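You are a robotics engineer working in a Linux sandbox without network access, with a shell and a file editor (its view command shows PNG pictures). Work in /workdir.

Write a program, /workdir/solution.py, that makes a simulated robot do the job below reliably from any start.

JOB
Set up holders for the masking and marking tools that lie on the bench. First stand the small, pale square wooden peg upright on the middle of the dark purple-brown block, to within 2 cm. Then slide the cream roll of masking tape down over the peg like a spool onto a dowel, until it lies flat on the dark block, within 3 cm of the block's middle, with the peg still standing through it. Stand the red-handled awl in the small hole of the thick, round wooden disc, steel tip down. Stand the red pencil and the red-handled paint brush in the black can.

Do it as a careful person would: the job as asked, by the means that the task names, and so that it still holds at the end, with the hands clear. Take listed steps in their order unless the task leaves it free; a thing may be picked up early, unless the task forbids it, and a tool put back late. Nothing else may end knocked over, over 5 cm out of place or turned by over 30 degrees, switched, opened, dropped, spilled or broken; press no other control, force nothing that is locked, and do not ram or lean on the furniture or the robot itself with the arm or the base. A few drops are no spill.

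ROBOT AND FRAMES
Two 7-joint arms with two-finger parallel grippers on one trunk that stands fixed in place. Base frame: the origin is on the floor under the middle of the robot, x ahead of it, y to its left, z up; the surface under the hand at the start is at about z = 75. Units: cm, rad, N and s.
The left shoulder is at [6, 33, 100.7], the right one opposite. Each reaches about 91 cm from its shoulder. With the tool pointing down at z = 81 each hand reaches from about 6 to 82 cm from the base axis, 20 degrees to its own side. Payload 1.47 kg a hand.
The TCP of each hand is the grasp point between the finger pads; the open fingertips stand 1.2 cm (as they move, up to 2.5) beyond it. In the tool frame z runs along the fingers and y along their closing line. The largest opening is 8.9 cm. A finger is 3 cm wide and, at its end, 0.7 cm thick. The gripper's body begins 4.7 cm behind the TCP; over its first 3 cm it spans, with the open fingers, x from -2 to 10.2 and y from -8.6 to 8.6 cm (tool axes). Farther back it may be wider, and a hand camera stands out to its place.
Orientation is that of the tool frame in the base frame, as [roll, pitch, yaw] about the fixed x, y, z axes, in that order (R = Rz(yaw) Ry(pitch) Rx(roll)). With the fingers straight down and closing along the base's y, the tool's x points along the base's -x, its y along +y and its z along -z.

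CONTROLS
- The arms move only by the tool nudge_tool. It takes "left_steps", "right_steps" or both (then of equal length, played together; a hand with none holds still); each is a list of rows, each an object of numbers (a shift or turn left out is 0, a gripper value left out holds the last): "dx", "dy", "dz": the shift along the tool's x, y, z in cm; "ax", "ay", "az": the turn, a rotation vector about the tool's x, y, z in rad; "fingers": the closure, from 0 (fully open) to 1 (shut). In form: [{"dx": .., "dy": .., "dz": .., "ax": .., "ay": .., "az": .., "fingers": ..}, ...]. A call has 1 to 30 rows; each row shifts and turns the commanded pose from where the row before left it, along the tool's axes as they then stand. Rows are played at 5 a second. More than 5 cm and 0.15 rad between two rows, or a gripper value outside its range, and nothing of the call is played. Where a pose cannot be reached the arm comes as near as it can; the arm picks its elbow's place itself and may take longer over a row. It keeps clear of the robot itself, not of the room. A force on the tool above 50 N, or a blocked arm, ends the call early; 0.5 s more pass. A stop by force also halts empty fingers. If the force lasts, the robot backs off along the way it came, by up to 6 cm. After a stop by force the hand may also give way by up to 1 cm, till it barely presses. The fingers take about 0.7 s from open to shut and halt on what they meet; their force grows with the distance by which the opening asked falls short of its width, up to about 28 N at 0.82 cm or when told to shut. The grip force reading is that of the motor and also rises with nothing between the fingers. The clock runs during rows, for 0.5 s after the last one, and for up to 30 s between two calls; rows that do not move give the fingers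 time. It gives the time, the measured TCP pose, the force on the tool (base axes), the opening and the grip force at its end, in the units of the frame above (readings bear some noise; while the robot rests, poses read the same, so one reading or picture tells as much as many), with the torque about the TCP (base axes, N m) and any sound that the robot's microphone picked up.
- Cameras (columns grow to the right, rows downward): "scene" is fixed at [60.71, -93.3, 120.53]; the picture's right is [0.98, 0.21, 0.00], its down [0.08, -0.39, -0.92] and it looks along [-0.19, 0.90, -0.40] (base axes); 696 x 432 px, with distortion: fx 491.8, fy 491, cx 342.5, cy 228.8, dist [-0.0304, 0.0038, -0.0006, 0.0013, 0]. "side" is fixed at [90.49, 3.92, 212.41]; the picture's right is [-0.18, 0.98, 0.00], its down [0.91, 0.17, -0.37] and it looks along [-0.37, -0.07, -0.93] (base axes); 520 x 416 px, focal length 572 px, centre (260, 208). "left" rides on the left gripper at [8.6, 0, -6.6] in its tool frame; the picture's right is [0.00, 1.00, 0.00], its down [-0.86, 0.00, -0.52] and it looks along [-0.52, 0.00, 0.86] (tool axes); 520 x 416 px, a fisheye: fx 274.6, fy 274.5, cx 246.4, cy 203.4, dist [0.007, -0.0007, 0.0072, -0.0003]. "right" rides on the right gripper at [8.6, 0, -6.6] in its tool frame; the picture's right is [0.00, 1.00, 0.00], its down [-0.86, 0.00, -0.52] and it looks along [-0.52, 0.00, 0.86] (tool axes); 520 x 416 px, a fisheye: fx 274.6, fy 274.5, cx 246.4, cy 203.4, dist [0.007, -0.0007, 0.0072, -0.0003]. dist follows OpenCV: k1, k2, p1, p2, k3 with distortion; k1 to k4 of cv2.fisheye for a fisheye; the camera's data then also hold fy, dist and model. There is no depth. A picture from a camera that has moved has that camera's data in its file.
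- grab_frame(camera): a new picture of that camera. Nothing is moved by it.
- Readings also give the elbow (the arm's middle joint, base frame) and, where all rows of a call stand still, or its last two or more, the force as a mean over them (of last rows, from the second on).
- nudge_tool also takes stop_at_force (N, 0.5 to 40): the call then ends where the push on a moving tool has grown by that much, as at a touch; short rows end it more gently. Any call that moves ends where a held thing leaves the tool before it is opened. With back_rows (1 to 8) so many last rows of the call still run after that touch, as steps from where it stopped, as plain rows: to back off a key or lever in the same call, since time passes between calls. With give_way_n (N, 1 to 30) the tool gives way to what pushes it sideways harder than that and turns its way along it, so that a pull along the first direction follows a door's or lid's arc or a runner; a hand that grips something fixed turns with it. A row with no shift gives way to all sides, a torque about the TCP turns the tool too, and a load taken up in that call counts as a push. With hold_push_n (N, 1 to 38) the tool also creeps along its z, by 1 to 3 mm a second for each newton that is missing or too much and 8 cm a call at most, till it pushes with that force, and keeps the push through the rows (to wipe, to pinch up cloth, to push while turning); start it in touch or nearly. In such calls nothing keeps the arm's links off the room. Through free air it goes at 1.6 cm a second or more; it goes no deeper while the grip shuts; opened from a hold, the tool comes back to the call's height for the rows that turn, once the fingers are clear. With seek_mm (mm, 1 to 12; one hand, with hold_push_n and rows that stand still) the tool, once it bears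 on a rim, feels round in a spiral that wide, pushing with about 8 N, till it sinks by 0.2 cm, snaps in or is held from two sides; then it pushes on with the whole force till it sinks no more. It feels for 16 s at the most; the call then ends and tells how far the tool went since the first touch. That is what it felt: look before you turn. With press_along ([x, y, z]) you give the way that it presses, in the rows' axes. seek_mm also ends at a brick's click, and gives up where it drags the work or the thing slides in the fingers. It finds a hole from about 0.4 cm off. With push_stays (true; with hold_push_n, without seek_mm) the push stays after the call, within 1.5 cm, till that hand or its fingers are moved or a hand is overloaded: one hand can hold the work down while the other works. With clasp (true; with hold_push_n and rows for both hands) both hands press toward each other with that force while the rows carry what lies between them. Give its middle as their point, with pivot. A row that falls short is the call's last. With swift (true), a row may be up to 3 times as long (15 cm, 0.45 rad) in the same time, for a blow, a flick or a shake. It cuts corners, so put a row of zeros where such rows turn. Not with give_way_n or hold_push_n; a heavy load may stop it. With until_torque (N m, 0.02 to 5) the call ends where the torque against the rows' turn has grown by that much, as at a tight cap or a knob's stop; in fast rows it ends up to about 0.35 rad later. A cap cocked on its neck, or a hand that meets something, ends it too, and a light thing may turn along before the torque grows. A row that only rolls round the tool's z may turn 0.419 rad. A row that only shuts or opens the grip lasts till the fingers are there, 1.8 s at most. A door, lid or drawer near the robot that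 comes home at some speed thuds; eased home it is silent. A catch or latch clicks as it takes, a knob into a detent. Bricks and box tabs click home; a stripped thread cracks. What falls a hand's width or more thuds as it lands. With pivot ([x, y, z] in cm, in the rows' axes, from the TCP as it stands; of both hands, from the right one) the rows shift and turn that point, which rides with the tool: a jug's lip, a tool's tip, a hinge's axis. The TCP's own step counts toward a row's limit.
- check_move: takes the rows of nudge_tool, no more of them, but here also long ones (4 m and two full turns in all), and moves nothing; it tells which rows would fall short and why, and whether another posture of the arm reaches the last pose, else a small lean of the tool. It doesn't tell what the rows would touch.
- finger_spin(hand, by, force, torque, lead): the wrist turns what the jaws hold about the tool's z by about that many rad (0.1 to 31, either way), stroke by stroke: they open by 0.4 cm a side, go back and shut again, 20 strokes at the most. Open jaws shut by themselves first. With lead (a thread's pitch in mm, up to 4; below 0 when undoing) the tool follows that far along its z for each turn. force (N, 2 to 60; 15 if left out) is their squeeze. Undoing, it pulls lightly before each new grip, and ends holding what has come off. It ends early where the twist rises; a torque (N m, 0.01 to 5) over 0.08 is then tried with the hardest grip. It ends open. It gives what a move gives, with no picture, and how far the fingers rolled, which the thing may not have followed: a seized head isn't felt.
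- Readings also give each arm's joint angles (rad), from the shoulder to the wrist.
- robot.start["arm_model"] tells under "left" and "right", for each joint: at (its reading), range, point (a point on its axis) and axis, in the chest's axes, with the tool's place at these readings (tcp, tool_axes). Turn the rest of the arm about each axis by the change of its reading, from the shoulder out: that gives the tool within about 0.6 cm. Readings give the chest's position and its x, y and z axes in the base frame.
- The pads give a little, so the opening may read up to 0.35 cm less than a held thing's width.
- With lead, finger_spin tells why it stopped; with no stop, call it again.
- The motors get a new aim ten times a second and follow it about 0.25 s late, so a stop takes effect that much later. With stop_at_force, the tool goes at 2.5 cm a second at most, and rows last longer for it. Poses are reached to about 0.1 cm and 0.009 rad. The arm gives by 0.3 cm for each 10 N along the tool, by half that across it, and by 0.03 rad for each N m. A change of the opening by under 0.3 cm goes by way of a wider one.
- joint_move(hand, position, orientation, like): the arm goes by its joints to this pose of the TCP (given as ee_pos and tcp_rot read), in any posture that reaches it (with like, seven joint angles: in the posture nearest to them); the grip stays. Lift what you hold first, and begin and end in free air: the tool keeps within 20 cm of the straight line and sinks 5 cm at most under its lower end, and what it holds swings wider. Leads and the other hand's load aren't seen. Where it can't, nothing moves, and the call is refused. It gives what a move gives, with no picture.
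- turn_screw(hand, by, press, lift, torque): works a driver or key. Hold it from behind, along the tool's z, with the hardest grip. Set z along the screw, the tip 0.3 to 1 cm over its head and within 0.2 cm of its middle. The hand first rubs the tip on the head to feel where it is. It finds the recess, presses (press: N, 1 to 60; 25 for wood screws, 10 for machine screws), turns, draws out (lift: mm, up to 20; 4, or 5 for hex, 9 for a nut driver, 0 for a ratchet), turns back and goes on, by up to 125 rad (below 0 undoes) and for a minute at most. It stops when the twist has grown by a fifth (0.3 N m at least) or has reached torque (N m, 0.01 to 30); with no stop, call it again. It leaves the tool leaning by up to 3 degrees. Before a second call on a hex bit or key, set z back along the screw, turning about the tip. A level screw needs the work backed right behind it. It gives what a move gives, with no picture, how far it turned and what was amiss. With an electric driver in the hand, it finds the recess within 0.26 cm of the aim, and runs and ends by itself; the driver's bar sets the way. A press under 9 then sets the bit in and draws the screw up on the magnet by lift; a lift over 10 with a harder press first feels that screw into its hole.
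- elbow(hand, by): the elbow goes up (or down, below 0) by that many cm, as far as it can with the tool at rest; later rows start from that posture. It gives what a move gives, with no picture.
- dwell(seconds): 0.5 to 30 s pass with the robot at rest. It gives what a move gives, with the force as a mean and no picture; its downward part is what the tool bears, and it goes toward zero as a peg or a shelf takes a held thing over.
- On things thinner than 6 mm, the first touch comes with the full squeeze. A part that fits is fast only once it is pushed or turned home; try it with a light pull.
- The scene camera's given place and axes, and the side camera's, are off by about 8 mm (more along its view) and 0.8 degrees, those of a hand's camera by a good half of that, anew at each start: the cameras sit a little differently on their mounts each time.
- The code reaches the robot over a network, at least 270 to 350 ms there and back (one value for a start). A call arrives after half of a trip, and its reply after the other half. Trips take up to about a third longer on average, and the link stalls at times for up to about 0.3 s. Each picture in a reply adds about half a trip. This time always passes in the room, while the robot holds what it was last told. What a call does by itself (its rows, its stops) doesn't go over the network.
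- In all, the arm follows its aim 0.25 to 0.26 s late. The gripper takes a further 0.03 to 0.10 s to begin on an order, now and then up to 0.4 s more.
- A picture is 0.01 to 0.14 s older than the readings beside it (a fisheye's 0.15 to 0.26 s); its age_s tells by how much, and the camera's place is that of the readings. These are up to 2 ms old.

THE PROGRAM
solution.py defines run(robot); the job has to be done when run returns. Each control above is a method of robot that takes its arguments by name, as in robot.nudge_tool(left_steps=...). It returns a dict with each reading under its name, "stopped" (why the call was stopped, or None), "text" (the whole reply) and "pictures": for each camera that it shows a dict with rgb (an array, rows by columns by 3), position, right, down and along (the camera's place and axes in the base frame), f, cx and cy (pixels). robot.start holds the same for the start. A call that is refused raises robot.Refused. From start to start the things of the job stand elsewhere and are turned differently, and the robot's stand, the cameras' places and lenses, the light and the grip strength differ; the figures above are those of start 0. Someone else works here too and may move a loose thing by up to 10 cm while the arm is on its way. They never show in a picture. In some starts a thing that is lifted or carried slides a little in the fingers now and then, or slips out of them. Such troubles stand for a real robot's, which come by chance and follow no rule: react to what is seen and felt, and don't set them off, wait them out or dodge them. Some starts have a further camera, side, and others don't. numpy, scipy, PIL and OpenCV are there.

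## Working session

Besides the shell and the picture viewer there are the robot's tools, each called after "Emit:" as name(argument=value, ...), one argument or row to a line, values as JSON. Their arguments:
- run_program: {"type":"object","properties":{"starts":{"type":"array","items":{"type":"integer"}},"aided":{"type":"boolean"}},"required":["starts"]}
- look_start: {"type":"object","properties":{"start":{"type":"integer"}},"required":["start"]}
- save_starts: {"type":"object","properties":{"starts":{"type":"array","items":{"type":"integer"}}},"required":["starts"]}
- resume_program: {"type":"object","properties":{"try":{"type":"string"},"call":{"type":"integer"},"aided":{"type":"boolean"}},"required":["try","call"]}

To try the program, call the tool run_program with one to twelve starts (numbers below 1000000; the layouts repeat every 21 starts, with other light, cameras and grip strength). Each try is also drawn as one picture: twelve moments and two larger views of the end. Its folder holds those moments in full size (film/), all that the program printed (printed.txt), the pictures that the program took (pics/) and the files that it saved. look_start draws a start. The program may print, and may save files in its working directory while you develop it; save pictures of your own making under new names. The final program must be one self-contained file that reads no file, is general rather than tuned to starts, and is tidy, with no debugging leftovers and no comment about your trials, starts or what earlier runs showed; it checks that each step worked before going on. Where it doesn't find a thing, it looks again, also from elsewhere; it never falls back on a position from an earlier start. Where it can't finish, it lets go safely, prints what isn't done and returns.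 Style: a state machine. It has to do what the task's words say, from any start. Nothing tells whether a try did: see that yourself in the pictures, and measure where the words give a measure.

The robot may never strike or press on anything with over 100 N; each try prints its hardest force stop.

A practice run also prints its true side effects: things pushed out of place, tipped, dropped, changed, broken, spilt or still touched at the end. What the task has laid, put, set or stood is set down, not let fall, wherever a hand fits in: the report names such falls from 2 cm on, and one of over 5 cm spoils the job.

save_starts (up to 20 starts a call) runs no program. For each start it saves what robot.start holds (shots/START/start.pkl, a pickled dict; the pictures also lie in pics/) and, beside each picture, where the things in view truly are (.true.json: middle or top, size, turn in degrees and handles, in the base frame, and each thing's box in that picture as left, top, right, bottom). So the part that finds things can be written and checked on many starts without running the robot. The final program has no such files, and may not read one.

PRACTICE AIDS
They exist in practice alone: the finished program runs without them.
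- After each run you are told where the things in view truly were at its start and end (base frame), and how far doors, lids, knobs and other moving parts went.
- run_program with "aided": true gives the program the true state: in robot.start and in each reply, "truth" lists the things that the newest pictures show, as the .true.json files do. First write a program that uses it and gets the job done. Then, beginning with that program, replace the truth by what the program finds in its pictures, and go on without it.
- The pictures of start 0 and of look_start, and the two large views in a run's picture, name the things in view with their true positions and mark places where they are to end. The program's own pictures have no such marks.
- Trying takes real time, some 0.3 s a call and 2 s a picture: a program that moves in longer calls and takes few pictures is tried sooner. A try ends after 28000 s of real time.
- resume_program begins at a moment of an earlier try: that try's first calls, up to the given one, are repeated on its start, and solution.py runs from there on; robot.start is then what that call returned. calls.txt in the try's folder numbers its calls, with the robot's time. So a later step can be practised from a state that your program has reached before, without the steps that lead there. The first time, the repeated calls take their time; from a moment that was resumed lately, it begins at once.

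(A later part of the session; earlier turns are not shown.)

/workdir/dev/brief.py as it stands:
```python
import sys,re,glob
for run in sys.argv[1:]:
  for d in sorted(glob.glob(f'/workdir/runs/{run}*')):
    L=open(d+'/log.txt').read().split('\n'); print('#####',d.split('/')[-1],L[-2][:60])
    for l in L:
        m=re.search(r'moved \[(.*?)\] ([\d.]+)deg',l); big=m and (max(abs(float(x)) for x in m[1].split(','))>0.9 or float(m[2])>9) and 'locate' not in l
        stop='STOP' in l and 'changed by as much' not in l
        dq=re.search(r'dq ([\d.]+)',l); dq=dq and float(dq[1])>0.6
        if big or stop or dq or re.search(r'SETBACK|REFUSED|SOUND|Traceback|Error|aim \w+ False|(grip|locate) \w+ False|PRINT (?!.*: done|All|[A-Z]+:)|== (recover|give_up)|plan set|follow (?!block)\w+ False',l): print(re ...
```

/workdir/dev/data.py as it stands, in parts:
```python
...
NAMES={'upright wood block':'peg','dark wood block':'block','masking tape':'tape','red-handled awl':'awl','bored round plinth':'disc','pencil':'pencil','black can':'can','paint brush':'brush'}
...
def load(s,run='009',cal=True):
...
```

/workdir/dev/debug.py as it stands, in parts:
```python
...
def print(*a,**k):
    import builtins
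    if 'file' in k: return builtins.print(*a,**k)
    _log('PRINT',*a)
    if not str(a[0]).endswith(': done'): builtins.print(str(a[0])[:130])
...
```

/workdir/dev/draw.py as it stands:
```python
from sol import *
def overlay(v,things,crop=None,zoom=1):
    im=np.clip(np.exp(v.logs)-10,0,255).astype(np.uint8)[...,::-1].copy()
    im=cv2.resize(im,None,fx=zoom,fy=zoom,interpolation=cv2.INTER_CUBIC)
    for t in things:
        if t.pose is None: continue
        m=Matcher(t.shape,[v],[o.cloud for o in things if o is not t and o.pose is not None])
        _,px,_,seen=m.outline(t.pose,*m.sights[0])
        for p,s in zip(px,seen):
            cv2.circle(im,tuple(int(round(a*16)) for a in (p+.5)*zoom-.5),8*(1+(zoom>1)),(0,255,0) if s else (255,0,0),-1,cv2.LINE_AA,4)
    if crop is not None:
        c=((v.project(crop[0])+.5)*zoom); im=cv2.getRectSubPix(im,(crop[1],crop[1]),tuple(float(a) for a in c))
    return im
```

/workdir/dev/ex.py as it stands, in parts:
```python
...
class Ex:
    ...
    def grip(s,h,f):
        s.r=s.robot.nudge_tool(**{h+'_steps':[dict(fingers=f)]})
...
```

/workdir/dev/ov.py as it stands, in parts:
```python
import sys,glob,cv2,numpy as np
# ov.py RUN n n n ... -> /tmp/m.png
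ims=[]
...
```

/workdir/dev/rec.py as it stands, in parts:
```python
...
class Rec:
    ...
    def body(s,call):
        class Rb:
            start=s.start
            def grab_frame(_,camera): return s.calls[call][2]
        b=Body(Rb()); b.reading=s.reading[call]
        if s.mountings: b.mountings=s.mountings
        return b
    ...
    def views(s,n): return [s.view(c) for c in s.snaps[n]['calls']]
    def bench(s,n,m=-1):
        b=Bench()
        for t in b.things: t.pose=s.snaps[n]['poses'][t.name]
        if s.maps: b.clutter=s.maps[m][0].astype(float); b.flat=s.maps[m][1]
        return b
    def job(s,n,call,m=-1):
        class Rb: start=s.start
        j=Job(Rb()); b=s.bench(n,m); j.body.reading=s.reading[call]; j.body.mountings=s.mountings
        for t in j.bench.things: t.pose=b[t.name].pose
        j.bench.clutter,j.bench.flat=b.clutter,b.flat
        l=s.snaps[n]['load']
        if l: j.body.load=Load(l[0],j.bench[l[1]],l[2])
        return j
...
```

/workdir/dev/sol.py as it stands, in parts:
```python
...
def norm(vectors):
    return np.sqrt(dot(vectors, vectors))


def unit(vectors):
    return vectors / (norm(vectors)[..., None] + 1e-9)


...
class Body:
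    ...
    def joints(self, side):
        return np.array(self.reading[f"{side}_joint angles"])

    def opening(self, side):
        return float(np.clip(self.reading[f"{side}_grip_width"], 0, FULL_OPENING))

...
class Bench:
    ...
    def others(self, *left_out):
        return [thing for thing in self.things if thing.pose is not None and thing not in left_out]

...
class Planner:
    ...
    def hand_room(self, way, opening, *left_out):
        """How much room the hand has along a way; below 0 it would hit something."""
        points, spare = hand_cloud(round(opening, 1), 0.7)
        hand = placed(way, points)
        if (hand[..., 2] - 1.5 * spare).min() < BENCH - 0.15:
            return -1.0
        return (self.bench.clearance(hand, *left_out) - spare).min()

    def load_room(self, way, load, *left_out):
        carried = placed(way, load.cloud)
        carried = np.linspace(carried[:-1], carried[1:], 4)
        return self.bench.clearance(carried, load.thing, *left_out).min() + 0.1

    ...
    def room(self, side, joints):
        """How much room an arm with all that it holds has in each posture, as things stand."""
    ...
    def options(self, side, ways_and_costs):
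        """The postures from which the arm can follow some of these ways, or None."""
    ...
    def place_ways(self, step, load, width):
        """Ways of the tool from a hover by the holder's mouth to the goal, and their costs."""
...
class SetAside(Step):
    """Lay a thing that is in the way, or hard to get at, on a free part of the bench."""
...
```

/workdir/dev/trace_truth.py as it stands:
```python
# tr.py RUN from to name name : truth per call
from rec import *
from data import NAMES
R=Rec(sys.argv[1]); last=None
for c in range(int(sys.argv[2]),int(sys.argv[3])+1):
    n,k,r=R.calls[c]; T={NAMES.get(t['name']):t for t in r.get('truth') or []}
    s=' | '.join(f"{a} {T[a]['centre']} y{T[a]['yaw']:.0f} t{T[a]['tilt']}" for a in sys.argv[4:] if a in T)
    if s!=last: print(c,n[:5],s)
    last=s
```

Emit:
run_program(
  starts=[210,211,212,213,214,215,216,217,218,219,220,221],
  aided=true,
)

```text
start 210: the program ran to its end; ended at 232 s after 103 calls; force stops 0; side effects: awl red is still touched; picture: runs/011_start210/film.png
truly, at the start (base frame, cm): upright wood block middle [59.3, 13.4, 78.9], turned -116.0 degrees; dark wood block middle [47.6, 1.3, 77.2], turned 97.0 degrees; masking tape middle [40.6, 25.9, 76.2], turned 87.0 degrees; red-handled awl middle [52.5, -7.0, 75.4], turned -90.0 degrees; bored round plinth middle [36.3, -20.7, 77.3], turned 36.0 degrees; pencil middle [64.9, -34.9, 75.4], turned 87.0 degrees; black can middle [59.0, -16.3, 81.0], turned 25.0 degrees; paint brush middle [52.9, -37.1, 75.7], turned -139.0 degrees
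truly, at the end (base frame, cm): upright wood block middle [47.7, 1.2, 83.4], turned 136.0 degrees; dark wood block middle [47.6, 1.3, 77.2], turned 97.0 degrees; masking tape middle [40.6, 25.9, 76.2], turned 87.0 degrees; red-handled awl middle [52.5, -7.8, 89.2], turned -90.0 degrees; bored round plinth middle [36.3, -20.7, 77.3], turned 36.0 degrees; pencil middle [64.9, -34.9, 75.4], turned 87.0 degrees; black can middle [59.0, -16.3, 81.0], turned 25.0 degrees; paint brush middle [52.9, -37.1, 75.7], turned -139.0 degrees; pale torso blank middle [81.4, 0.9, 78.2], turned 96.0 degrees; sandpaper sheet middle [79.0, -18.0, 75.0]
truly, parts that move: kitchen scale tare button slides from 0 (shut) to 2 (open) mm: -0 at the start, -0 to -0 on the way, -0 at the end
CARRY: the left arm did not arrive: stopped (left hand): the held thing left the tool; the commanded pose is now the measured one
stand the peg on the block: not done
CARRY: there is no place for the awl
CARRY: there is no place for the awl
CARRY: there is no place for the awl
CARRY: there is no place for the awl
CARRY: there is no place for the awl
CARRY: there is no place for the awl
CARRY: there is no place for the awl
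CARRY: there is no place for the awl
CARRY: there is no place for the awl
GIVE_UP: there is no place for the awl
Not done: slide the tape over the peg; stand the awl in the disc; stand the pencil in the can; stand the brush in the can

start 211: the program ran to its end; ended at 474 s after 215 calls; force stops 0; side effects: none; picture: runs/011_start211/film.png
truly, at the start (base frame, cm): upright wood block middle [47.7, 1.6, 78.9], turned -165.0 degrees; dark wood block middle [34.6, 3.6, 77.2], turned 108.0 degrees; masking tape middle [42.9, 26.3, 76.2], turned 125.0 degrees; red-handled awl middle [47.5, -7.0, 75.4], turned -90.0 degrees; bored round plinth middle [33.0, -28.1, 77.3], turned 160.0 degrees; pencil middle [70.5, -29.3, 75.4], turned -165.0 degrees; black can middle [52.4, -16.2, 81.0], turned 2.0 degrees; paint brush middle [54.2, -33.0, 75.7], turned 59.0 degrees
truly, at the end (base frame, cm): upright wood block middle [34.4, 3.6, 83.4], turned -177.0 degrees; dark wood block middle [34.6, 3.6, 77.2], turned 108.0 degrees; masking tape middle [35.0, 3.7, 80.7], turned 100.0 degrees; red-handled awl middle [32.4, -28.5, 84.0], turned -105.0 degrees; bored round plinth middle [33.0, -28.1, 77.3], turned 160.0 degrees; pencil middle [52.2, 8.0, 75.4], turned -45.0 degrees; black can middle [52.4, -16.2, 81.0], turned 2.0 degrees; paint brush middle [54.2, -33.0, 75.7], turned 59.0 degrees; wax cake middle [59.0, 46.0, 75.9], turned -90.0 degrees
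truly, parts that move: kitchen scale tare button slides from 0 (shut) to 2 (open) mm: -0 at the start, -0 to -0 on the way, -0 at the end
ALIGN: a move was refused: it found no way there; nothing moved
ALIGN: a move was refused: it found no way there; nothing moved
ALIGN: a move was refused: it found no way there; nothing moved
ALIGN: a move was refused: it found no way there; nothing moved
ALIGN: a move was refused: it found no way there; nothing moved
ALIGN: a move was refused: it found no way there; nothing moved
ALIGN: a move was refused: it found no way there; nothing moved
ALIGN: a move was refused: it found no way there; nothing moved
ALIGN: a move was refused: it found no way there; nothing moved
Not done: stand the pencil in the can; stand the brush in the can

start 212: the program ran to its end; ended at 532 s after 239 calls; force stops 0; side effects: none; picture: runs/011_start212/film.png
truly, at the start (base frame, cm): upright wood block middle [56.6, 34.6, 78.9], turned 118.0 degrees; dark wood block middle [38.5, 7.0, 77.2], turned -160.0 degrees; masking tape middle [63.0, 15.0, 76.2], turned -132.0 degrees; red-handled awl middle [52.5, -2.0, 75.4], turned -90.0 degrees; bored round plinth middle [44.4, -19.0, 77.3], turned -58.0 degrees; pencil middle [61.1, -34.5, 75.4], turned 153.0 degrees; black can middle [59.6, -10.9, 81.0], turned -10.0 degrees; paint brush middle [37.7, -46.3, 75.7], turned 35.0 degrees
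truly, at the end (base frame, cm): upright wood block middle [38.6, 7.0, 83.4], turned 76.0 degrees; dark wood block middle [38.5, 7.0, 77.2], turned -160.0 degrees; masking tape middle [39.4, 7.0, 80.7], turned -157.0 degrees; red-handled awl middle [43.9, -18.4, 84.0], turned -108.0 degrees; bored round plinth middle [44.4, -19.0, 77.3], turned -58.0 degrees; pencil middle [61.8, -12.1, 82.9], turned 82.0 degrees; black can middle [59.6, -10.9, 81.0], turned -10.0 degrees; paint brush middle [60.8, -11.1, 83.0], turned 160.0 degrees
truly, parts that move: kitchen scale tare button slides from 0 (shut) to 2 (open) mm: -0 at the start, -0 to -0 on the way, -0 at the end
GRASP: the right hand was stopped: stopped in row 8 (right hand): the held thing left the tool; the commanded pose is now the meas
stand the awl in the disc: not done
All done.

start 213: the program ran to its end; ended at 658 s after 291 calls; force stops 0; side effects: none; picture: runs/011_start213/film.png
truly, at the start (base frame, cm): upright wood block middle [52.6, 4.1, 78.9], turned 111.0 degrees; dark wood block middle [35.2, 0.2, 77.2], turned -166.0 degrees; masking tape middle [38.0, 15.4, 76.2], turned 26.0 degrees; red-handled awl middle [47.5, -7.0, 75.4], turned -90.0 degrees; bored round plinth middle [45.6, -24.4, 77.3], turned -152.0 degrees; pencil middle [62.3, -46.6, 75.4], turned -67.0 degrees; black can middle [59.9, -17.5, 81.0], turned 5.0 degrees; paint brush middle [50.4, -43.9, 75.7], turned -82.0 degrees
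truly, at the end (base frame, cm): upright wood block middle [35.1, 0.2, 83.4], turned 121.0 degrees; dark wood block middle [35.2, 0.2, 77.2], turned -166.0 degrees; masking tape middle [35.6, -0.4, 80.7], turned -1.0 degrees; red-handled awl middle [45.8, -23.7, 84.0], turned 163.0 degrees; bored round plinth middle [45.6, -24.4, 77.3], turned -152.0 degrees; pencil middle [60.2, -15.4, 83.1], turned -98.0 degrees; black can middle [59.9, -17.5, 81.0], turned 5.0 degrees; paint brush middle [59.5, -19.7, 84.2], turned 83.0 degrees; wax cake middle [59.0, 46.0, 75.9], turned -90.0 degrees
truly, parts that move: kitchen scale tare button slides from 0 (shut) to 2 (open) mm: -0 at the start, -0 to -0 on the way, -0 at the end
There seems to be no way to stand the pencil in the can.
LOWER: the brush stopped 1.1 cm over its place
LOWER: the brush stopped 1.0 cm over its place
All done.

start 214: the program ran to its end; ended at 467 s after 212 calls; force stops 0; side effects: none; picture: runs/011_start214/film.png
truly, at the start (base frame, cm): upright wood block middle [45.1, -6.5, 78.9], turned -66.0 degrees; dark wood block middle [26.5, 5.8, 77.2], turned 150.0 degrees; masking tape middle [29.1, 22.3, 76.2], turned -158.0 degrees; red-handled awl middle [42.5, -2.0, 75.4], turned -90.0 degrees; bored round plinth middle [32.0, -10.9, 77.3], turned -77.0 degrees; pencil middle [61.9, -14.1, 75.4], turned 87.0 degrees; black can middle [46.4, -18.8, 81.0], turned -127.0 degrees; paint brush middle [43.6, -39.8, 75.7], turned 146.0 degrees
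truly, at the end (base frame, cm): upright wood block middle [26.6, 5.7, 83.4], turned -31.0 degrees; dark wood block middle [26.5, 5.8, 77.2], turned 150.0 degrees; masking tape middle [27.2, 6.4, 80.7], turned -133.0 degrees; red-handled awl middle [31.9, -10.5, 84.1], turned -48.0 degrees; bored round plinth middle [32.0, -10.9, 77.3], turned -77.0 degrees; pencil middle [48.2, -20.2, 82.8], turned 74.0 degrees; black can middle [46.4, -18.8, 81.0], turned -127.0 degrees; paint brush middle [47.6, -18.9, 83.0], turned 159.0 degrees; wax cake middle [54.0, 51.0, 75.9], turned -90.0 degrees; wax tin lid middle [55.0, 38.0, 78.8], turned -90.0 degrees; wax tin middle [55.0, 38.0, 77.0], turned -90.0 degrees; kitchen scale tare button middle [57.4, -66.5, 76.9], slid to -0.0 (shut 0.0, open 0.2)
truly, parts that move: kitchen scale tare button slides from 0 (shut) to 2 (open) mm: -0 at the start, -0 to -0 on the way, -0 at the end
ALIGN: the disc is not where it was
All done.

start 215: the program ran to its end; ended at 549 s after 247 calls; force stops 0; side effects: none; picture: runs/011_start215/film.png
truly, at the start (base frame, cm): upright wood block middle [57.2, 29.8, 78.9], turned -133.0 degrees; dark wood block middle [38.0, -14.5, 77.2], turned -91.0 degrees; masking tape middle [40.5, 21.1, 76.2], turned 171.0 degrees; red-handled awl middle [52.5, -2.0, 75.4], turned -90.0 degrees; bored round plinth middle [53.5, -16.8, 77.3], turned 50.0 degrees; pencil middle [58.8, -40.0, 75.4], turned -84.0 degrees; black can middle [57.9, 6.7, 81.0], turned 22.0 degrees; paint brush middle [44.5, -45.6, 75.7], turned -145.0 degrees
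truly, at the end (base frame, cm): upright wood block middle [38.1, -14.4, 83.4], turned -180.0 degrees; dark wood block middle [38.0, -14.5, 77.2], turned -91.0 degrees; masking tape middle [38.9, -14.3, 80.7], turned 172.0 degrees; red-handled awl middle [53.8, -17.4, 84.0], turned -165.0 degrees; bored round plinth middle [53.4, -16.8, 77.3], turned 50.0 degrees; pencil middle [57.2, 8.5, 82.5], turned -144.0 degrees; black can middle [57.2, 7.3, 81.0], turned 24.0 degrees; paint brush middle [58.8, 6.1, 83.4], turned 144.0 degrees
truly, parts that move: kitchen scale tare button slides from 0 (shut) to 2 (open) mm: -0 at the start, -0 to -0 on the way, -0 at the end
GRASP: the tape is not between the fingers
slide the tape over the peg: not done
LOWER: the awl stopped 3.1 cm over its place
LOWER: the brush stopped 1.3 cm over its place
All done.

start 216: the program ran to its end; ended at 308 s after 138 calls; force stops 0; side effects: block under crown is still touched; picture: runs/011_start216/film.png
truly, at the start (base frame, cm): upright wood block middle [65.5, 6.4, 78.9], turned -32.0 degrees; dark wood block middle [42.1, 16.2, 77.2], turned 145.0 degrees; masking tape middle [48.0, 36.1, 76.2], turned 36.0 degrees; red-handled awl middle [52.5, -2.0, 75.4], turned -90.0 degrees; bored round plinth middle [37.6, -30.1, 77.3], turned 95.0 degrees; pencil middle [66.4, -20.7, 75.4], turned -177.0 degrees; black can middle [65.4, -10.9, 81.0], turned -5.0 degrees; paint brush middle [53.7, -32.8, 75.7], turned -125.0 degrees
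truly, at the end (base frame, cm): upright wood block middle [59.7, 19.7, 79.4], turned 2.0 degrees; dark wood block middle [42.1, 16.2, 77.2], turned 145.0 degrees; masking tape middle [48.0, 36.1, 76.2], turned 36.0 degrees; red-handled awl middle [52.5, -2.0, 75.4], turned -90.0 degrees; bored round plinth middle [37.6, -30.1, 77.3], turned 95.0 degrees; pencil middle [66.4, -20.7, 75.4], turned -177.0 degrees; black can middle [65.4, -10.9, 81.0], turned -5.0 degrees; paint brush middle [53.7, -32.8, 75.7], turned -125.0 degrees; wax tin lid middle [65.0, 38.0, 78.8], turned -90.0 degrees; wax tin middle [65.0, 38.0, 77.0], turned -90.0 degrees; pale torso blank middle [81.4, 5.9, 78.2], turned 96.0 degrees; small torso blank middle [86.1, 21.1, 77.8], turned 74.0 degrees; oil dish middle [79.0, 42.0, 77.1], turned -90.0 degrees; wax cake middle [64.0, 51.0, 75.9], turned -90.0 degrees; cotton rag middle [92.2, 38.5, 75.1]; sandpaper sheet middle [79.0, -13.0, 75.0]
truly, parts that move: kitchen scale tare button slides from 0 (shut) to 2 (open) mm: -0 at the start, -0 to -0 on the way, -0 at the end
ALIGN: the peg met something over its place
ALIGN: the peg met something over its place
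ALIGN: the peg met something over its place
LOWER: the peg stopped 2.1 cm over its place
ALIGN: the peg met something over its place
ALIGN: the peg met something over its place
ALIGN: the peg met something over its place
ALIGN: the peg met something over its place
ALIGN: the peg met something over its place
GIVE_UP: the peg stopped 2.3 cm over its place
Not done: stand the peg on the block; slide the tape over the peg; stand the awl in the disc; stand the pencil in the can; stand t

start 217: the program ran to its end; ended at 614 s after 259 calls; force stops 0; side effects: none; picture: runs/011_start217/film.png
truly, at the start (base frame, cm): upright wood block middle [61.9, 0.9, 78.9], turned 170.0 degrees; dark wood block middle [40.4, 4.3, 77.2], turned 22.0 degrees; masking tape middle [31.1, 22.2, 76.2], turned -158.0 degrees; red-handled awl middle [47.5, -7.0, 75.4], turned -90.0 degrees; bored round plinth middle [43.8, -17.8, 77.3], turned 123.0 degrees; pencil middle [59.6, -50.1, 75.4], turned -152.0 degrees; black can middle [62.3, -30.2, 81.0], turned 72.0 degrees; paint brush middle [44.1, -46.5, 75.7], turned -98.0 degrees
truly, at the end (base frame, cm): upright wood block middle [40.3, 4.3, 83.4], turned -179.0 degrees; dark wood block middle [40.4, 4.3, 77.2], turned 22.0 degrees; masking tape middle [41.2, 4.1, 80.7], turned 157.0 degrees; red-handled awl middle [43.5, -18.5, 84.0], turned -15.0 degrees; bored round plinth middle [43.8, -17.8, 77.3], turned 123.0 degrees; pencil middle [63.0, -30.0, 82.4], turned -159.0 degrees; black can middle [62.3, -30.2, 81.0], turned 72.0 degrees; paint brush middle [62.8, -33.5, 84.1], turned 101.0 degrees; wax cake middle [59.0, 46.0, 75.9], turned -90.0 degrees
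truly, parts that move: kitchen scale tare button slides from 0 (shut) to 2 (open) mm: -0 at the start, -0 to -0 on the way, -0 at the end
GRASP: the right hand was stopped: stopped in row 8 (right hand): the held thing left the tool; the commanded pose is now the meas
stand the peg on the block: not done
GRASP: the left hand was stopped: stopped in row 8 (left hand): the held thing left the tool; the commanded pose is now the measur
stand the awl in the disc: not done
ALIGN: the pencil cannot be made out in the hand
All done.

start 218: the program ran to its end; ended at 535 s after 232 calls; force stops 0; side effects: none; picture: runs/011_start218/film.png
truly, at the start (base frame, cm): upright wood block middle [49.3, -1.1, 78.9], turned -148.0 degrees; dark wood block middle [50.9, 10.5, 77.2], turned -39.0 degrees; masking tape middle [42.4, 26.6, 76.2], turned 57.0 degrees; red-handled awl middle [52.5, -7.0, 75.4], turned -90.0 degrees; bored round plinth middle [47.6, -32.9, 77.3], turned -22.0 degrees; pencil middle [58.7, -32.1, 75.4], turned 77.0 degrees; black can middle [63.8, -16.5, 81.0], turned -10.0 degrees; paint brush middle [51.3, -45.5, 75.7], turned -6.0 degrees
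truly, at the end (base frame, cm): upright wood block middle [50.9, 10.6, 83.4], turned -135.0 degrees; dark wood block middle [50.9, 10.5, 77.2], turned -39.0 degrees; masking tape middle [51.4, 11.2, 80.7], turned 90.0 degrees; red-handled awl middle [47.7, -32.2, 84.0], turned -165.0 degrees; bored round plinth middle [47.6, -32.9, 77.3], turned -22.0 degrees; pencil middle [65.4, -17.7, 83.1], turned 137.0 degrees; black can middle [63.8, -16.5, 81.0], turned -10.0 degrees; paint brush middle [61.3, -14.0, 84.2], turned -40.0 degrees
truly, parts that move: kitchen scale tare button slides from 0 (shut) to 2 (open) mm: -0 at the start, -0 to -0 on the way, -0 at the end
LOWER: the brush stopped 1.5 cm over its place
All done.

start 219: the program ran to its end; ended at 494 s after 234 calls; force stops 0; side effects: none; picture: runs/011_start219/film.png
truly, at the start (base frame, cm): upright wood block middle [50.3, 24.2, 78.9], turned -120.0 degrees; dark wood block middle [53.0, 11.5, 77.2], turned 176.0 degrees; masking tape middle [31.5, 26.6, 76.2], turned -30.0 degrees; red-handled awl middle [47.5, -7.0, 75.4], turned -90.0 degrees; bored round plinth middle [34.2, -38.4, 77.3], turned -26.0 degrees; pencil middle [59.0, -39.9, 75.4], turned 69.0 degrees; black can middle [61.8, -17.7, 81.0], turned -180.0 degrees; paint brush middle [51.3, -36.0, 75.7], turned -83.0 degrees
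truly, at the end (base frame, cm): upright wood block middle [52.8, 11.3, 83.4], turned -134.0 degrees; dark wood block middle [53.0, 11.5, 77.2], turned 176.0 degrees; masking tape middle [52.3, 10.5, 80.7], turned -40.0 degrees; red-handled awl middle [33.9, -37.7, 84.0], turned -142.0 degrees; bored round plinth middle [34.0, -38.4, 77.3], turned -26.0 degrees; pencil middle [62.2, -18.4, 82.5], turned 98.0 degrees; black can middle [61.8, -17.7, 81.0], turned -180.0 degrees; paint brush middle [44.1, -15.9, 75.7], turned 89.0 degrees; wax cake middle [59.0, 46.0, 75.9], turned -90.0 degrees
truly, parts that move: kitchen scale tare button slides from 0 (shut) to 2 (open) mm: -0 at the start, -0 to -0 on the way, -0 at the end
ALIGN: the can is not where it was
ALIGN: the can is not where it was
ALIGN: the can is not where it was
ALIGN: the can is not where it was
ALIGN: the can is not where it was
ALIGN: the can is not where it was
ALIGN: the can is not where it was
ALIGN: the can is not where it was
ALIGN: the can is not where it was
Not done: stand the brush in the can

start 220: the program ran to its end; ended at 586 s after 292 calls; force stops 0; side effects: none; picture: runs/011_start220/film.png
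truly, at the start (base frame, cm): upright wood block middle [59.1, -2.5, 78.9], turned 102.0 degrees; dark wood block middle [38.4, 20.2, 77.2], turned -156.0 degrees; masking tape middle [43.3, 44.4, 76.2], turned 104.0 degrees; red-handled awl middle [47.5, -2.0, 75.4], turned -90.0 degrees; bored round plinth middle [30.1, -30.5, 77.3], turned 3.0 degrees; pencil middle [58.8, -30.3, 75.4], turned 12.0 degrees; black can middle [52.9, -14.8, 81.0], turned 111.0 degrees; paint brush middle [44.5, -49.5, 75.7], turned -30.0 degrees
truly, at the end (base frame, cm): upright wood block middle [38.4, 20.3, 83.4], turned 135.0 degrees; dark wood block middle [38.4, 20.2, 77.2], turned -156.0 degrees; masking tape middle [39.0, 19.7, 80.7], turned 31.0 degrees; red-handled awl middle [30.1, -29.9, 84.0], turned -36.0 degrees; bored round plinth middle [30.1, -30.5, 77.3], turned 3.0 degrees; pencil middle [52.2, -13.1, 83.1], turned 113.0 degrees; black can middle [52.9, -14.8, 81.0], turned 111.0 degrees; paint brush middle [52.7, -14.0, 83.2], turned -53.0 degrees; wax cake middle [59.0, 51.0, 75.9], turned -90.0 degrees; wax tin lid middle [60.0, 38.0, 78.8], turned -90.0 degrees
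truly, parts that move: kitchen scale tare button slides from 0 (shut) to 2 (open) mm: -0 at the start, -0 to -0 on the way, -0 at the end
ALIGN: the awl does not come to hang over its place
LOWER: the awl stopped 3.1 cm over its place
LOWER: the awl stopped 3.2 cm over its place
LOWER: the awl stopped 3.2 cm over its place
All done.

start 221: the program ran to its end; ended at 488 s after 251 calls; force stops 0; side effects: none; picture: runs/011_start221/film.png
truly, at the start (base frame, cm): upright wood block middle [53.1, 2.9, 78.9], turned 127.0 degrees; dark wood block middle [30.0, 5.6, 77.2], turned 94.0 degrees; masking tape middle [43.7, 23.4, 76.2], turned 166.0 degrees; red-handled awl middle [47.5, -7.0, 75.4], turned -90.0 degrees; bored round plinth middle [41.7, -19.8, 77.3], turned 86.0 degrees; pencil middle [60.1, -34.0, 75.4], turned -173.0 degrees; black can middle [62.2, -21.3, 81.0], turned -103.0 degrees; paint brush middle [50.4, -49.1, 75.7], turned -39.0 degrees
truly, at the end (base frame, cm): upright wood block middle [30.1, 5.5, 83.4], turned 150.0 degrees; dark wood block middle [30.0, 5.6, 77.2], turned 94.0 degrees; masking tape middle [30.9, 5.3, 80.7], turned 125.0 degrees; red-handled awl middle [52.1, -4.3, 75.4], turned -93.0 degrees; bored round plinth middle [41.7, -19.8, 77.3], turned 86.0 degrees; pencil middle [60.1, -34.0, 75.4], turned -173.0 degrees; black can middle [62.2, -21.3, 81.0], turned -103.0 degrees; paint brush middle [50.4, -49.1, 75.7], turned -39.0 degrees; wax cake middle [59.0, 46.0, 75.9], turned -90.0 degrees
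truly, parts that move: kitchen scale tare button slides from 0 (shut) to 2 (open) mm: -0 at the start, -0 to -0 on the way, -0 at the end
LOWER: the awl stopped 3.3 cm over its place
LOWER: the awl stopped 3.0 cm over its place
LOWER: the awl stopped 3.1 cm over its place
LOWER: the awl stopped 3.1 cm over its place
LOWER: the awl stopped 3.1 cm over its place
LOWER: the awl stopped 3.2 cm over its place
LOWER: the awl stopped 3.2 cm over its place
LOWER: the awl stopped 3.1 cm over its place
LOWER: the awl stopped 3.2 cm over its place
Not done: stand the awl in the disc; stand the pencil in the can; stand the brush in the can
```

```bash
cd /workdir/dev; python3 brief.py 011_start210 011_start211 011_start212 011_start213 011_start214 011_start215 | grep -v "no place for the awl\|== recover" | awk '!s[substr($0,index($0,"]"))]++' | cut -c1-190
```

```text
##### 011_start210 [103 231s] PRINT Not done: slide the tape over the peg; stan
[50 115s]    joint left 0  p [47.61, 0.98, 92.54] F [0.5, -0.2, 0.0] w 0.0 dq 0.02 q[0.6, 0.2, 0.0, 1.9, 0.0, 1.0, -1.7] STOP stopped (left hand): the held thing left the tool; the commanded
[50 115s] !! SETBACK the left arm did not arrive: stopped (left hand): the held thing left the tool; the commanded pose is now the measured one
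[57 126s]  #13 search peg True (0.13, [0.34, 0.51, 0.54]) moved [4.66, 15.02, -13.53] 149.5deg at [52.26, 16.15, 76.9] | true+0 err [-0.14, -0.15, -0.1] yaw -178.0 tilt 90
[57 126s] PRINT stand the peg on the block: not done
[89 197s]  plan set the awl aside: left hold 3.0 cost 12.3 open 2.0 z [0.0, 0.1, -0.99] room 0.4
[103 231s] == give_up set the awl aside
[103 231s] PRINT Not done: slide the tape over the peg; stand the awl in the disc; stand the pencil in the can; stand the brush in the can
##### 011_start211 [215 474s] PRINT Not done: stand the pencil in the can; stan
[155 341s] REFUSED joint_move it found no way there; nothing moved
[155 341s] !! SETBACK a move was refused: it found no way there; nothing moved
[203 447s] == give_up stand the pencil in the can
[215 474s] PRINT Not done: stand the pencil in the can; stand the brush in the can
##### 011_start212 [239 532s] PRINT All done.
[119 251s]    nudge right 8  p [49.27, -1.98, 89.28] F [0.4, 0.4, 0.8] w 0.0  STOP stopped in row 8 (right hand): the held thing left the tool; the commanded pose is now the measured one 
[119 251s] !! SETBACK the right hand was stopped: stopped in row 8 (right hand): the held thing left the tool; the commanded pose is now the measured one
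[126 264s]  #33 search awl True (0.76, [0.59, 0.76, 0.76]) moved [1.39, 0.17, -11.77] 0.5deg at [53.97, -1.81, 75.43] | true+0 err [-0.03, -0.01, 0.03] yaw -90.0 tilt 89
[126 264s] PRINT stand the awl in the disc: not done
[48 110s]  #11 grip peg True [0.28] moved [-0.19, -0.2, -0.02] 11.0deg at [52.51, 4.0, 95.24] | true+0 err [0.01, -0.1, 2.84] yaw 112.0 tilt 7
[53 120s]  #13 grip peg True [0.26, 0.51] moved [0.47, 0.33, -2.6] 18.5deg at [35.76, 0.62, 87.8] | true+0 err [-0.04, 0.02, 0.2] yaw 104.0 tilt 18
[148 320s]  #47 search pencil True (0.89, [0.73, 0.84, 0.89]) moved [3.87, 6.53, 0.0] 4.0deg at [66.2, -40.18, 75.33] | true+0 err [0.1, -0.08, -0.07] yaw -64.0 tilt 72
[148 320s]  #48 follow pencil True (0.02, [0.73, 0.84, 0.89]) moved [3.87, 6.53, 0.0] 4.0deg at [66.2, -40.18, 75.33] | true+0 err [0.1, -0.08, -0.07] yaw -64.0 tilt 72
[149 324s] PRINT There seems to be no way to stand the pencil in the can.
[247 555s] !! SETBACK the brush stopped 1.1 cm over its place
[263 593s] !! SETBACK the brush stopped 1.0 cm over its place
[119 240s]  #34 follow disc False [0.17, 0.17, 0.19, 0.13] moved [0.0, 0.0, 0.0] 0.0deg at [32.03, -10.89, 77.3] | true+0 err [0.03, 0.01, 0.0] yaw -77.0 tilt 0
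[119 240s] !! SETBACK the disc is not where it was
[78 164s] !! SETBACK the tape is not between the fingers
[85 174s]  #22 follow peg False (0.0, [0.11, 0.13, 0.13]) moved [0.0, 0.0, 0.0] 0.0deg at [37.92, -14.51, 83.4] | true+0 err [-0.18, -0.11, 0.0] yaw -180.0 tilt 0
[85 174s]  #23 search tape True (0.82, [0.39, 0.42, 0.82]) moved [-0.79, -2.16, -11.02] 0.1deg at [41.17, 24.54, 76.25] | true+0 err [-0.03, 0.04, 0.05] yaw 170.0 tilt 0
[85 174s] PRINT slide the tape over the peg: not done
[143 293s] !! SETBACK the awl stopped 3.1 cm over its place
[223 490s] !! SETBACK the brush stopped 1.3 cm over its place
```

```bash
cd /workdir/dev; grep -E "^\[(4[5-9]|50|10[0-3]) " ../runs/011_start210/log.txt | grep -v == | awk '!s[$0]++'| cut -c1-200; python3 trace_truth.py 011_start210 45 52 peg; python3 - <<'P'
from rec import *
R=Rec('011_start210'); n=max(R.snaps); j=R.job(n,103); load=j.body.load; st=SetAside(load.thing,j.bench)
ways=j.planner.place_ways(st,load,j.body.opening(load.side)); print([round(c,1) for w,c in ways], [p[1][:2,3].tolist() for p in st.places][:6])
o=j.planner.options(load.side,ways); print(o and len(o.ways)); print(j.planner.room(load.side,j.body.joints(load.side)[None]), load.grip.round(2))
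for w,c in ways[:3]: print(j.planner.hand_room(w,3,load.thing), j.planner.load_room(w,load))
P
```

```text
[45 105s]    nudge left 1 {'stop_at_force': 4} p [59.25, 13.44, 80.84] F [-0.1, 0.9, 0.7] w 7.31   
[46 107s]    nudge left 1  p [59.23, 13.44, 80.83] F [-0.8, -0.7, -0.2] w 4.05   
[47 109s]    nudge left 7  p [59.39, 13.45, 86.11] F [-1.7, -0.4, -1.1] w 4.05   
[48 112s]    nudge left 8  p [59.15, 13.58, 97.1] F [0.3, -0.4, 0.0] w 4.05   
[49 112s]  #11 grip peg True [0.5] moved [-0.06, 0.1, -0.22] 1.0deg at [59.09, 13.68, 94.98] x[0.44, 0.9, -0.02] z[0.0, 0.02, 1.0] | true+0 err [-0.01, 0.18, -0.12] yaw -115.0 tilt 0
[49 112s]  grip [-0.07, 0.1, 2.12] x [-1.0, -0.01, 0.02] z [-0.02, 0.0, -1.0] goal [59.23, 13.47, 80.8]
[50 115s]    joint left 0  p [47.61, 0.98, 92.54] F [0.5, -0.2, 0.0] w 0.0 dq 0.02 q[0.6, 0.2, 0.0, 1.9, 0.0, 1.0, -1.7] STOP stopped (left hand): the held thing left the tool; the commanded pose is n
[50 115s] !! SETBACK the left arm did not arrive: stopped (left hand): the held thing left the tool; the commanded pose is now the measured one
[50 115s] PRINT CARRY: the left arm did not arrive: stopped (left hand): the held thing left the tool; the commanded pose is now the measured one
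[100 227s]    nudge left 1  p [49.35, -7.22, 77.76] F [0.6, 0.0, -0.3] w 1.03   
[101 229s]    nudge left 4  p [49.38, -7.22, 80.7] F [0.0, 0.5, -0.5] w 1.03   
[102 231s]    nudge left 8  p [49.35, -8.02, 91.57] F [0.2, 0.0, -1.7] w 1.03   
[103 231s]  #28 grip awl True [0.73] moved [-0.06, 0.0, 0.17] 0.9deg at [52.28, -7.76, 89.51] x[1.0, 0.0, 0.01] | true+0 err [-0.22, 0.04, 0.31] yaw -90.0 tilt 89
[103 231s]  grip [-2.94, 0.04, 2.07] x [-1.0, 0.0, -0.02] z [0.02, 0.1, -0.99] goal [49.37, -7.24, 77.66]
[103 231s] !! SETBACK there is no place for the awl
[103 231s] PRINT CARRY: there is no place for the awl
[103 231s] PRINT GIVE_UP: there is no place for the awl
[103 231s] PRINT Not done: slide the tape over the peg; stand the awl in the disc; stand the pencil in the can; stand the brush in the can
45 nudge peg [59.3, 13.4, 78.9] y-116 t0
46 nudge peg [59.2, 13.4, 78.9] y-115 t0
47 nudge peg [59.3, 13.4, 84.2] y-115 t0
48 nudge peg [59.1, 13.5, 95.1] y-115 t0
50 joint peg [52.4, 16.3, 77.0] y-178 t90
[np.float64(inf), np.float64(inf), np.float64(inf), np.float64(inf), np.float64(inf), np.float64(inf), np.float64(inf), np.float64(inf), np.float64(inf), np.float64(inf), np.float64(inf), np.float64(inf), np.float64(inf), np.float64(inf), np.float64(inf), np.float64(inf), np.float64(inf), np.float64(inf), np.float64(inf), np.float64(inf), np.float64(inf), np.float64(inf), np.float64(inf), np.float64(inf)] [[60.0, 4.0], [60.0, 8.0], [60.0, 12.0], [60.0, 16.0], [60.0, 16.0], [60.0, 4.0]]
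None
[4.53317543] [[-1.   -0.    0.02 -2.94]
 [-0.    1.    0.1   0.04]
 [-0.02  0.1  -0.99  2.07]
 [ 0.    0.    0.    1.  ]]
-1.0 7.722051157852191
-1.0 8.165986123551223
-1.0 8.630700939947879
```

```bash
cd /workdir/dev; grep -E "^\[15[1-8] " ../runs/011_start211/log.txt | cut -c1-170 | head -14; grep -h "REFUSED" ../runs/011*/log.txt | cut -d']' -f2 | sort | uniq -c; python3 - <<'P'
from rec import *
R=Rec('011_start211')
for c in range(154,175):
    if c in R.calls and R.calls[c][0]=='joint_move': print(c,R.calls[c][1]['hand'],np.round(R.calls[c][1]['position'],1),np.round(R.calls[c][1]['like'],2))
P
```

```text
[151 334s]    joint right 0  p [59.42, -21.47, 99.45] F [-0.7, -0.2, -0.4] w 0.69 dq 0.02 q[0.5, 0.5, -0.2, 1.3, -0.3, 1.6, 2.5]  
[152 336s]    joint right 0  p [52.28, -17.05, 107.99] F [0.2, -0.1, -0.8] w 0.69 dq 0.03 q[0.8, 0.7, -0.1, 1.1, -0.9, 2.2, 2.2]  
[152 336s] == align stand the pencil in the can
[153 339s]    joint left 0  p [45.81, 55.94, 93.72] F [-0.4, 0.0, 0.1] w 2.73 dq 0.03 q[-0.5, -0.2, 0.0, 2.5, -0.5, 0.5, -0.2]  
[154 341s]    joint left 0  p [49.93, 32.85, 82.42] F [0.0, 0.0, -0.5] w 2.73 dq 0.02 q[-0.6, 0.2, 0.3, 2.7, -0.8, -0.4, -0.3]  
[155 341s] REFUSED joint_move it found no way there; nothing moved
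[155 341s] !! SETBACK a move was refused: it found no way there; nothing moved
[155 341s] PRINT ALIGN: a move was refused: it found no way there; nothing moved
[155 341s] == recover stand the pencil in the can
[155 341s] == carry stand the pencil in the can
[156 344s]    joint left 0  p [45.83, 55.81, 93.63] F [-0.1, 0.1, -0.6] w 2.73 dq 0.01 q[-0.5, -0.2, 0.1, 2.5, -0.4, 0.5, -0.2]  
[157 346s]    joint left 0  p [29.97, 53.05, 108.08] F [-0.8, 0.2, 0.5] w 2.73 dq 0.01 q[-0.5, -0.6, -0.2, 2.2, -0.1, 1.5, -0.1]  
[158 349s]    joint right 0  p [52.29, -17.07, 107.98] F [0.4, -0.4, -0.1] w 0.69 dq 0.05 q[0.8, 0.7, -0.1, 1.1, -0.9, 2.2, 2.2]  
[158 349s] == align stand the pencil in the can
      9  REFUSED joint_move it found no way there; nothing moved
154 left [49.9 32.9 82.4] [-0.6   0.16  0.3   2.74 -0.79 -0.43 -0.29]
156 left [45.8 55.8 93.6] [-0.53 -0.21  0.07  2.49 -0.43  0.52 -0.19]
157 left [ 30.  53. 108.] [-0.49 -0.57 -0.15  2.23 -0.08  1.48 -0.08]
158 right [ 52.3 -17.1 108. ] [ 0.76  0.72 -0.07  1.06 -0.89  2.26  2.17]
159 left [45.8 56.1 93.7] [-0.54 -0.21  0.07  2.48 -0.44  0.52 -0.19]
160 left [50.  33.  82.4] [-0.6   0.16  0.3   2.74 -0.79 -0.43 -0.29]
162 left [45.9 56.  93.9] [-0.5  -0.21  0.03  2.48 -0.44  0.52 -0.17]
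163 left [ 30.  53. 108.] [-0.49 -0.57 -0.15  2.23 -0.08  1.48 -0.08]
164 right [ 52.3 -17.1 108. ] [ 0.76  0.72 -0.07  1.06 -0.89  2.26  2.17]
165 left [45.7 56.1 93.7] [-0.55 -0.21  0.08  2.49 -0.44  0.52 -0.19]
166 left [50.  33.  82.4] [-0.6   0.16  0.3   2.74 -0.79 -0.43 -0.29]
168 left [45.9 56.5 94.1] [-0.51 -0.21  0.03  2.48 -0.46  0.52 -0.16]
169 left [ 30.  53. 108.] [-0.49 -0.57 -0.15  2.23 -0.08  1.48 -0.08]
170 right [ 52.3 -17.1 108. ] [ 0.76  0.72 -0.07  1.06 -0.89  2.26  2.17]
171 left [45.9 55.9 93.7] [-0.54 -0.21  0.08  2.49 -0.44  0.52 -0.18]
172 left [50.  32.9 82.4] [-0.6   0.16  0.3   2.74 -0.79 -0.43 -0.29]
174 left [45.9 56.2 94. ] [-0.5  -0.21  0.03  2.48 -0.45  0.52 -0.17]
```

```bash
cd /workdir/dev; cat > awl_stats.py <<'P'
from rec import *
from data import NAMES
import re
for run in sys.argv[1:]:
  for d in sorted(glob.glob(f'/workdir/runs/{run}*')):
    R=Rec(d.split('/')[-1]); L=open(d+'/log.txt').read().split('\n')
    for i,l in enumerate(L):
        if '== lower stand the awl' in l:
            c=int(l[1:].split()[0]); n=max(k for k,s in R.snaps.items() if s['calls'][-1]<=c); s=R.snaps[n]; T=s['truth']; P=s['poses']
            if 'awl' not in T: continue
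            t=T['awl']; tip=P['awl'][:3,3]+7.5*P['awl'][:3,0]; V=R.views(n)
            ok=not any('SETBACK' in x for x in L[i:i+5])
            print(d[-7:],c,'ok ' if ok else 'MISS','tip-disc est',(tip-P['disc'][:3,3])[:2].round(2),'disc err',(P['disc'][:3,3]-T['disc']['centre'])[:2].round(2),'awl err',(P['awl'][:3,3]-t['centre']).round(2),'axis',P['awl'][:2,0].round(3),'true y/t',t['yaw'],t['tilt'],'views',[(int(norm(v.eye-tip)),unit(v.eye-tip).round(1).tolist()) for v in V])
P
python3 awl_stats.py 010 011
```

```text
tart105 149 ok  tip-disc est [-0.05 -0.03] disc err [-0.02  0.09] awl err [-0.08 -0.03 -0.04] axis [ 0.001 -0.   ] true y/t 29.0 0 views [(22, [-0.1, 0.3, 0.9]), (34, [0.7, 0.6, 0.4])]
tart107 171 ok  tip-disc est [0.04 0.09] disc err [-0.01  0.13] awl err [-0.07  0.07  0.12] axis [0.001 0.007] true y/t -132.0 0 views [(21, [0.3, -0.3, 0.9]), (28, [0.5, 0.8, 0.4])]
tart211 123 ok  tip-disc est [-0.01  0.04] disc err [-0.04  0.01] awl err [-0.    0.05  0.06] axis [-0.007  0.   ] true y/t -106.0 0 views [(21, [0.3, -0.1, 0.9]), (28, [0.5, 0.8, 0.4])]
tart212 151 ok  tip-disc est [-0.08  0.03] disc err [0.08 0.17] awl err [ 0.06  0.07 -0.13] axis [-0.007  0.004] true y/t -108.0 0 views [(22, [0.3, -0.2, 0.9]), (27, [0.4, 0.8, 0.4])]
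tart213 130 ok  tip-disc est [-0.03  0.05] disc err [-0.08  0.1 ] awl err [-0.09  0.14  0.31] axis [-0.002  0.   ] true y/t 164.0 0 views [(9, [-0.3, -0.9, 0.3]), (28, [-0.7, 0.3, 0.6])]
tart214 128 ok  tip-disc est [0.02 0.05] disc err [-0.05  0.04] awl err [-0.09  0.03  0.16] axis [0.008 0.009] true y/t -49.0 1 views [(22, [0.3, 0.3, 0.9]), (27, [0.6, -0.5, 0.6])]
tart215 142 MISS tip-disc est [-0.08  0.03] disc err [-0.26 -0.01] awl err [ 0.02  0.03 -0.06] axis [-0.007 -0.001] true y/t -166.0 0 views [(21, [0.1, -0.3, 0.9]), (27, [-0.8, 0.0, 0.6])]
tart215 155 ok  tip-disc est [0.04 0.05] disc err [-0.25  0.  ] awl err [-0.    0.06  0.08] axis [-0.002  0.013] true y/t -167.0 1 views [(21, [0.1, -0.4, 0.9]), (27, [-0.8, 0.0, 0.6])]
tart217 164 ok  tip-disc est [-0.02 -0.05] disc err [-0.27  0.1 ] awl err [-0.16  0.06  0.14] axis [-0.003 -0.001] true y/t -16.0 0 views [(21, [0.3, 0.3, 0.9]), (27, [0.5, -0.8, 0.4])]
tart218 130 ok  tip-disc est [ 0.1  -0.01] disc err [-0.14  0.05] awl err [ 0.03 -0.08  0.05] axis [0.004 0.003] true y/t -165.0 0 views [(23, [0.1, -0.4, 0.9]), (28, [-0.9, 0.3, 0.4])]
tart219 132 ok  tip-disc est [-0.01 -0.06] disc err [-0.11 -0.07] awl err [ 0.06 -0.02  0.07] axis [ 0.004 -0.002] true y/t -142.0 0 views [(23, [0.3, -0.2, 0.9]), (27, [0.5, 0.8, 0.4])]
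tart220 156 MISS tip-disc est [ 0.02 -0.09] disc err [-0.2  -0.18] awl err [-0.38  0.11  0.02] axis [-0.     0.003] true y/t -38.0 2 views [(22, [0.2, 0.4, 0.9]), (27, [0.6, -0.5, 0.6])]
tart220 178 MISS tip-disc est [-0.01 -0.04] disc err [-0.21 -0.15] awl err [-0.33  0.14  0.12] axis [ 0.001 -0.004] true y/t -38.0 2 views [(22, [0.2, 0.4, 0.9]), (27, [0.6, -0.5, 0.6])]
tart220 191 MISS tip-disc est [-0.07 -0.03] disc err [-0.13 -0.1 ] awl err [-0.3   0.11  0.01] axis [-0.    -0.004] true y/t -38.0 2 views [(22, [0.2, 0.4, 0.9]), (27, [0.6, -0.5, 0.6])]
tart220 207 ok  tip-disc est [-0.04 -0.06] disc err [-0.21 -0.12] awl err [-0.13 -0.07  0.1 ] axis [-0.002  0.   ] true y/t -39.0 0 views [(22, [0.2, 0.3, 0.9]), (27, [0.6, -0.5, 0.6])]
tart221 129 MISS tip-disc est [0.03 0.04] disc err [-0.28  0.14] awl err [-0.27  0.24  0.21] axis [0.003 0.006] true y/t -27.0 2 views [(22, [0.2, 0.4, 0.9]), (28, [0.7, -0.6, 0.4])]
tart221 142 MISS tip-disc est [ 0.01 -0.06] disc err [-0.19  0.06] awl err [-0.21  0.19  0.06] axis [0.005 0.001] true y/t -28.0 3 views [(22, [0.2, 0.4, 0.9]), (28, [0.6, -0.5, 0.6])]
tart221 155 MISS tip-disc est [ 0.08 -0.02] disc err [-0.09  0.07] awl err [-0.23  0.27 -0.01] axis [ 0.004 -0.004] true y/t -27.0 3 views [(22, [0.2, 0.4, 0.9]), (28, [0.6, -0.5, 0.6])]
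tart221 174 MISS tip-disc est [-0.08 -0.04] disc err [-0.03  0.01] awl err [-0.29  0.17  0.09] axis [-0.003  0.   ] true y/t -27.0 3 views [(22, [0.2, 0.4, 0.9]), (28, [0.6, -0.5, 0.6])]
tart221 187 MISS tip-disc est [0.05 0.01] disc err [-0.11  0.03] awl err [-0.26  0.23  0.01] axis [-0.     0.002] true y/t -27.0 2 views [(22, [0.2, 0.4, 0.9]), (28, [0.6, -0.5, 0.6])]
tart221 203 MISS tip-disc est [0.02 0.07] disc err [-0.16  0.05] awl err [-0.26  0.19  0.01] axis [0.003 0.004] true y/t -27.0 3 views [(22, [0.2, 0.4, 0.9]), (28, [0.6, -0.5, 0.6])]
tart221 219 MISS tip-disc est [-0.1  -0.01] disc err [-0.18  0.03] awl err [-0.27  0.22  0.11] axis [-0.002  0.001] true y/t -26.0 2 views [(22, [0.2, 0.4, 0.9]), (28, [0.6, -0.5, 0.6])]
tart221 229 MISS tip-disc est [-0.    0.03] disc err [-0.12  0.01] awl err [-0.25  0.25 -0.03] axis [ 0.004 -0.001] true y/t -27.0 3 views [(22, [0.2, 0.4, 0.9]), (28, [0.6, -0.5, 0.6])]
tart221 239 MISS tip-disc est [-0.01  0.07] disc err [-0.17  0.03] awl err [-0.29  0.22  0.03] axis [0.001 0.011] true y/t -27.0 2 views [(22, [0.2, 0.4, 0.9]), (28, [0.6, -0.5, 0.6])]
```

```bash
cd /workdir/dev; cat > zoom.py <<'P'
# zoom.py RUN n n ... : raw + overlay zoomed around focus of snapshots (thing or given name)
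from rec import *
from draw import overlay
ims=[]; size=400; zoom=4; name=None; dz=0
for a in sys.argv[1:]:
    if '_' in a: R=Rec(a); continue
    if a[0]=='z': zoom=float(a[1:]); continue
    if a[0]=='h': dz=float(a[1:]); continue
    if not a.isdigit(): name=a; continue
    n=int(a); s=R.snaps[n]; b=R.bench(n); P=s['poses'][name or s['name']]
    P=s['before'] if P is None else P
    for v in R.views(n): ims.append(overlay(v,b.others(),(P[:3,3]+dz*Z,size),zoom)); cv2.putText(ims[-1],f'{R.dir[-3:]} #{n} {v.side}',(4,16),0,.5,(0,255,255),1)
c=min(3,len(ims)) if len(ims)!=4 else 2
while len(ims)%c: ims.append(ims[0]*0)
cv2.imwrite('/tmp/m.png',np.vstack([np.hstack(ims[i:i+c]) for i in range(0,len(ims),c)]))
P
sed -i 's/\[o.cloud for o in things if o is not t and o.pose is not None\]/[placed(o.pose,p) for o in things if o is not t and o.pose is not None for p in o.shape.pieces]/' draw.py
grep -E "^\[(129|142) " ../runs/011_start221/log.txt | grep '#' | cut -c1-100; grep -E "^\[(142) " ../runs/011_start215/log.txt | grep '#' | cut -c1-100
```

```text
[129 268s]  #43 search disc False [0.55, 0.21, 0.2] moved [0.0, 0.0, 0.0] 0.0deg at [41.4, -19.65, 7
[129 268s]  #44 follow disc True [0.55, 0.55, 0.21, 0.2] moved [0.02, -0.01, 0.0] 0.0deg at [41.42, 
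[129 268s]  #45 grip awl True [0.72] moved [-0.01, -0.02, -0.01] 0.4deg at [41.43, -19.66, 87.91] x[
[142 289s]  #51 search disc False [0.57, 0.19, 0.18] moved [0.0, 0.0, 0.0] 0.0deg at [41.49, -19.76,
[142 289s]  #52 follow disc True [0.57, 0.57, 0.19, 0.18] moved [0.02, 0.02, 0.0] 0.0deg at [41.51, 
[142 289s]  #53 grip awl True [0.74] moved [0.0, 0.01, -0.09] 0.2deg at [41.49, -19.81, 87.76] x[0.0
[142 289s]  #42 follow disc True [0.68] moved [0.0, 0.0, 0.0] 0.0deg at [53.24, -16.81, 77.3] x[1.0,
[142 289s]  #43 grip awl True [0.71] moved [-0.05, 0.02, -0.08] 0.6deg at [53.22, -16.77, 87.74] x[-
```

```bash
cd /workdir/dev; python3 zoom.py z5 h3 disc 011_start221 45 011_start215 43; cp /tmp/m.png /tmp/m1.png; python3 zoom.py z3 h1 awl 011_start221 45 011_start215 43; python3 -c "
import cv2,numpy as np; cv2.imwrite('/tmp/m.png',np.hstack([cv2.imread('/tmp/m1.png'),cv2.imread('/tmp/m.png')]))"
```

```text
(no output)
```

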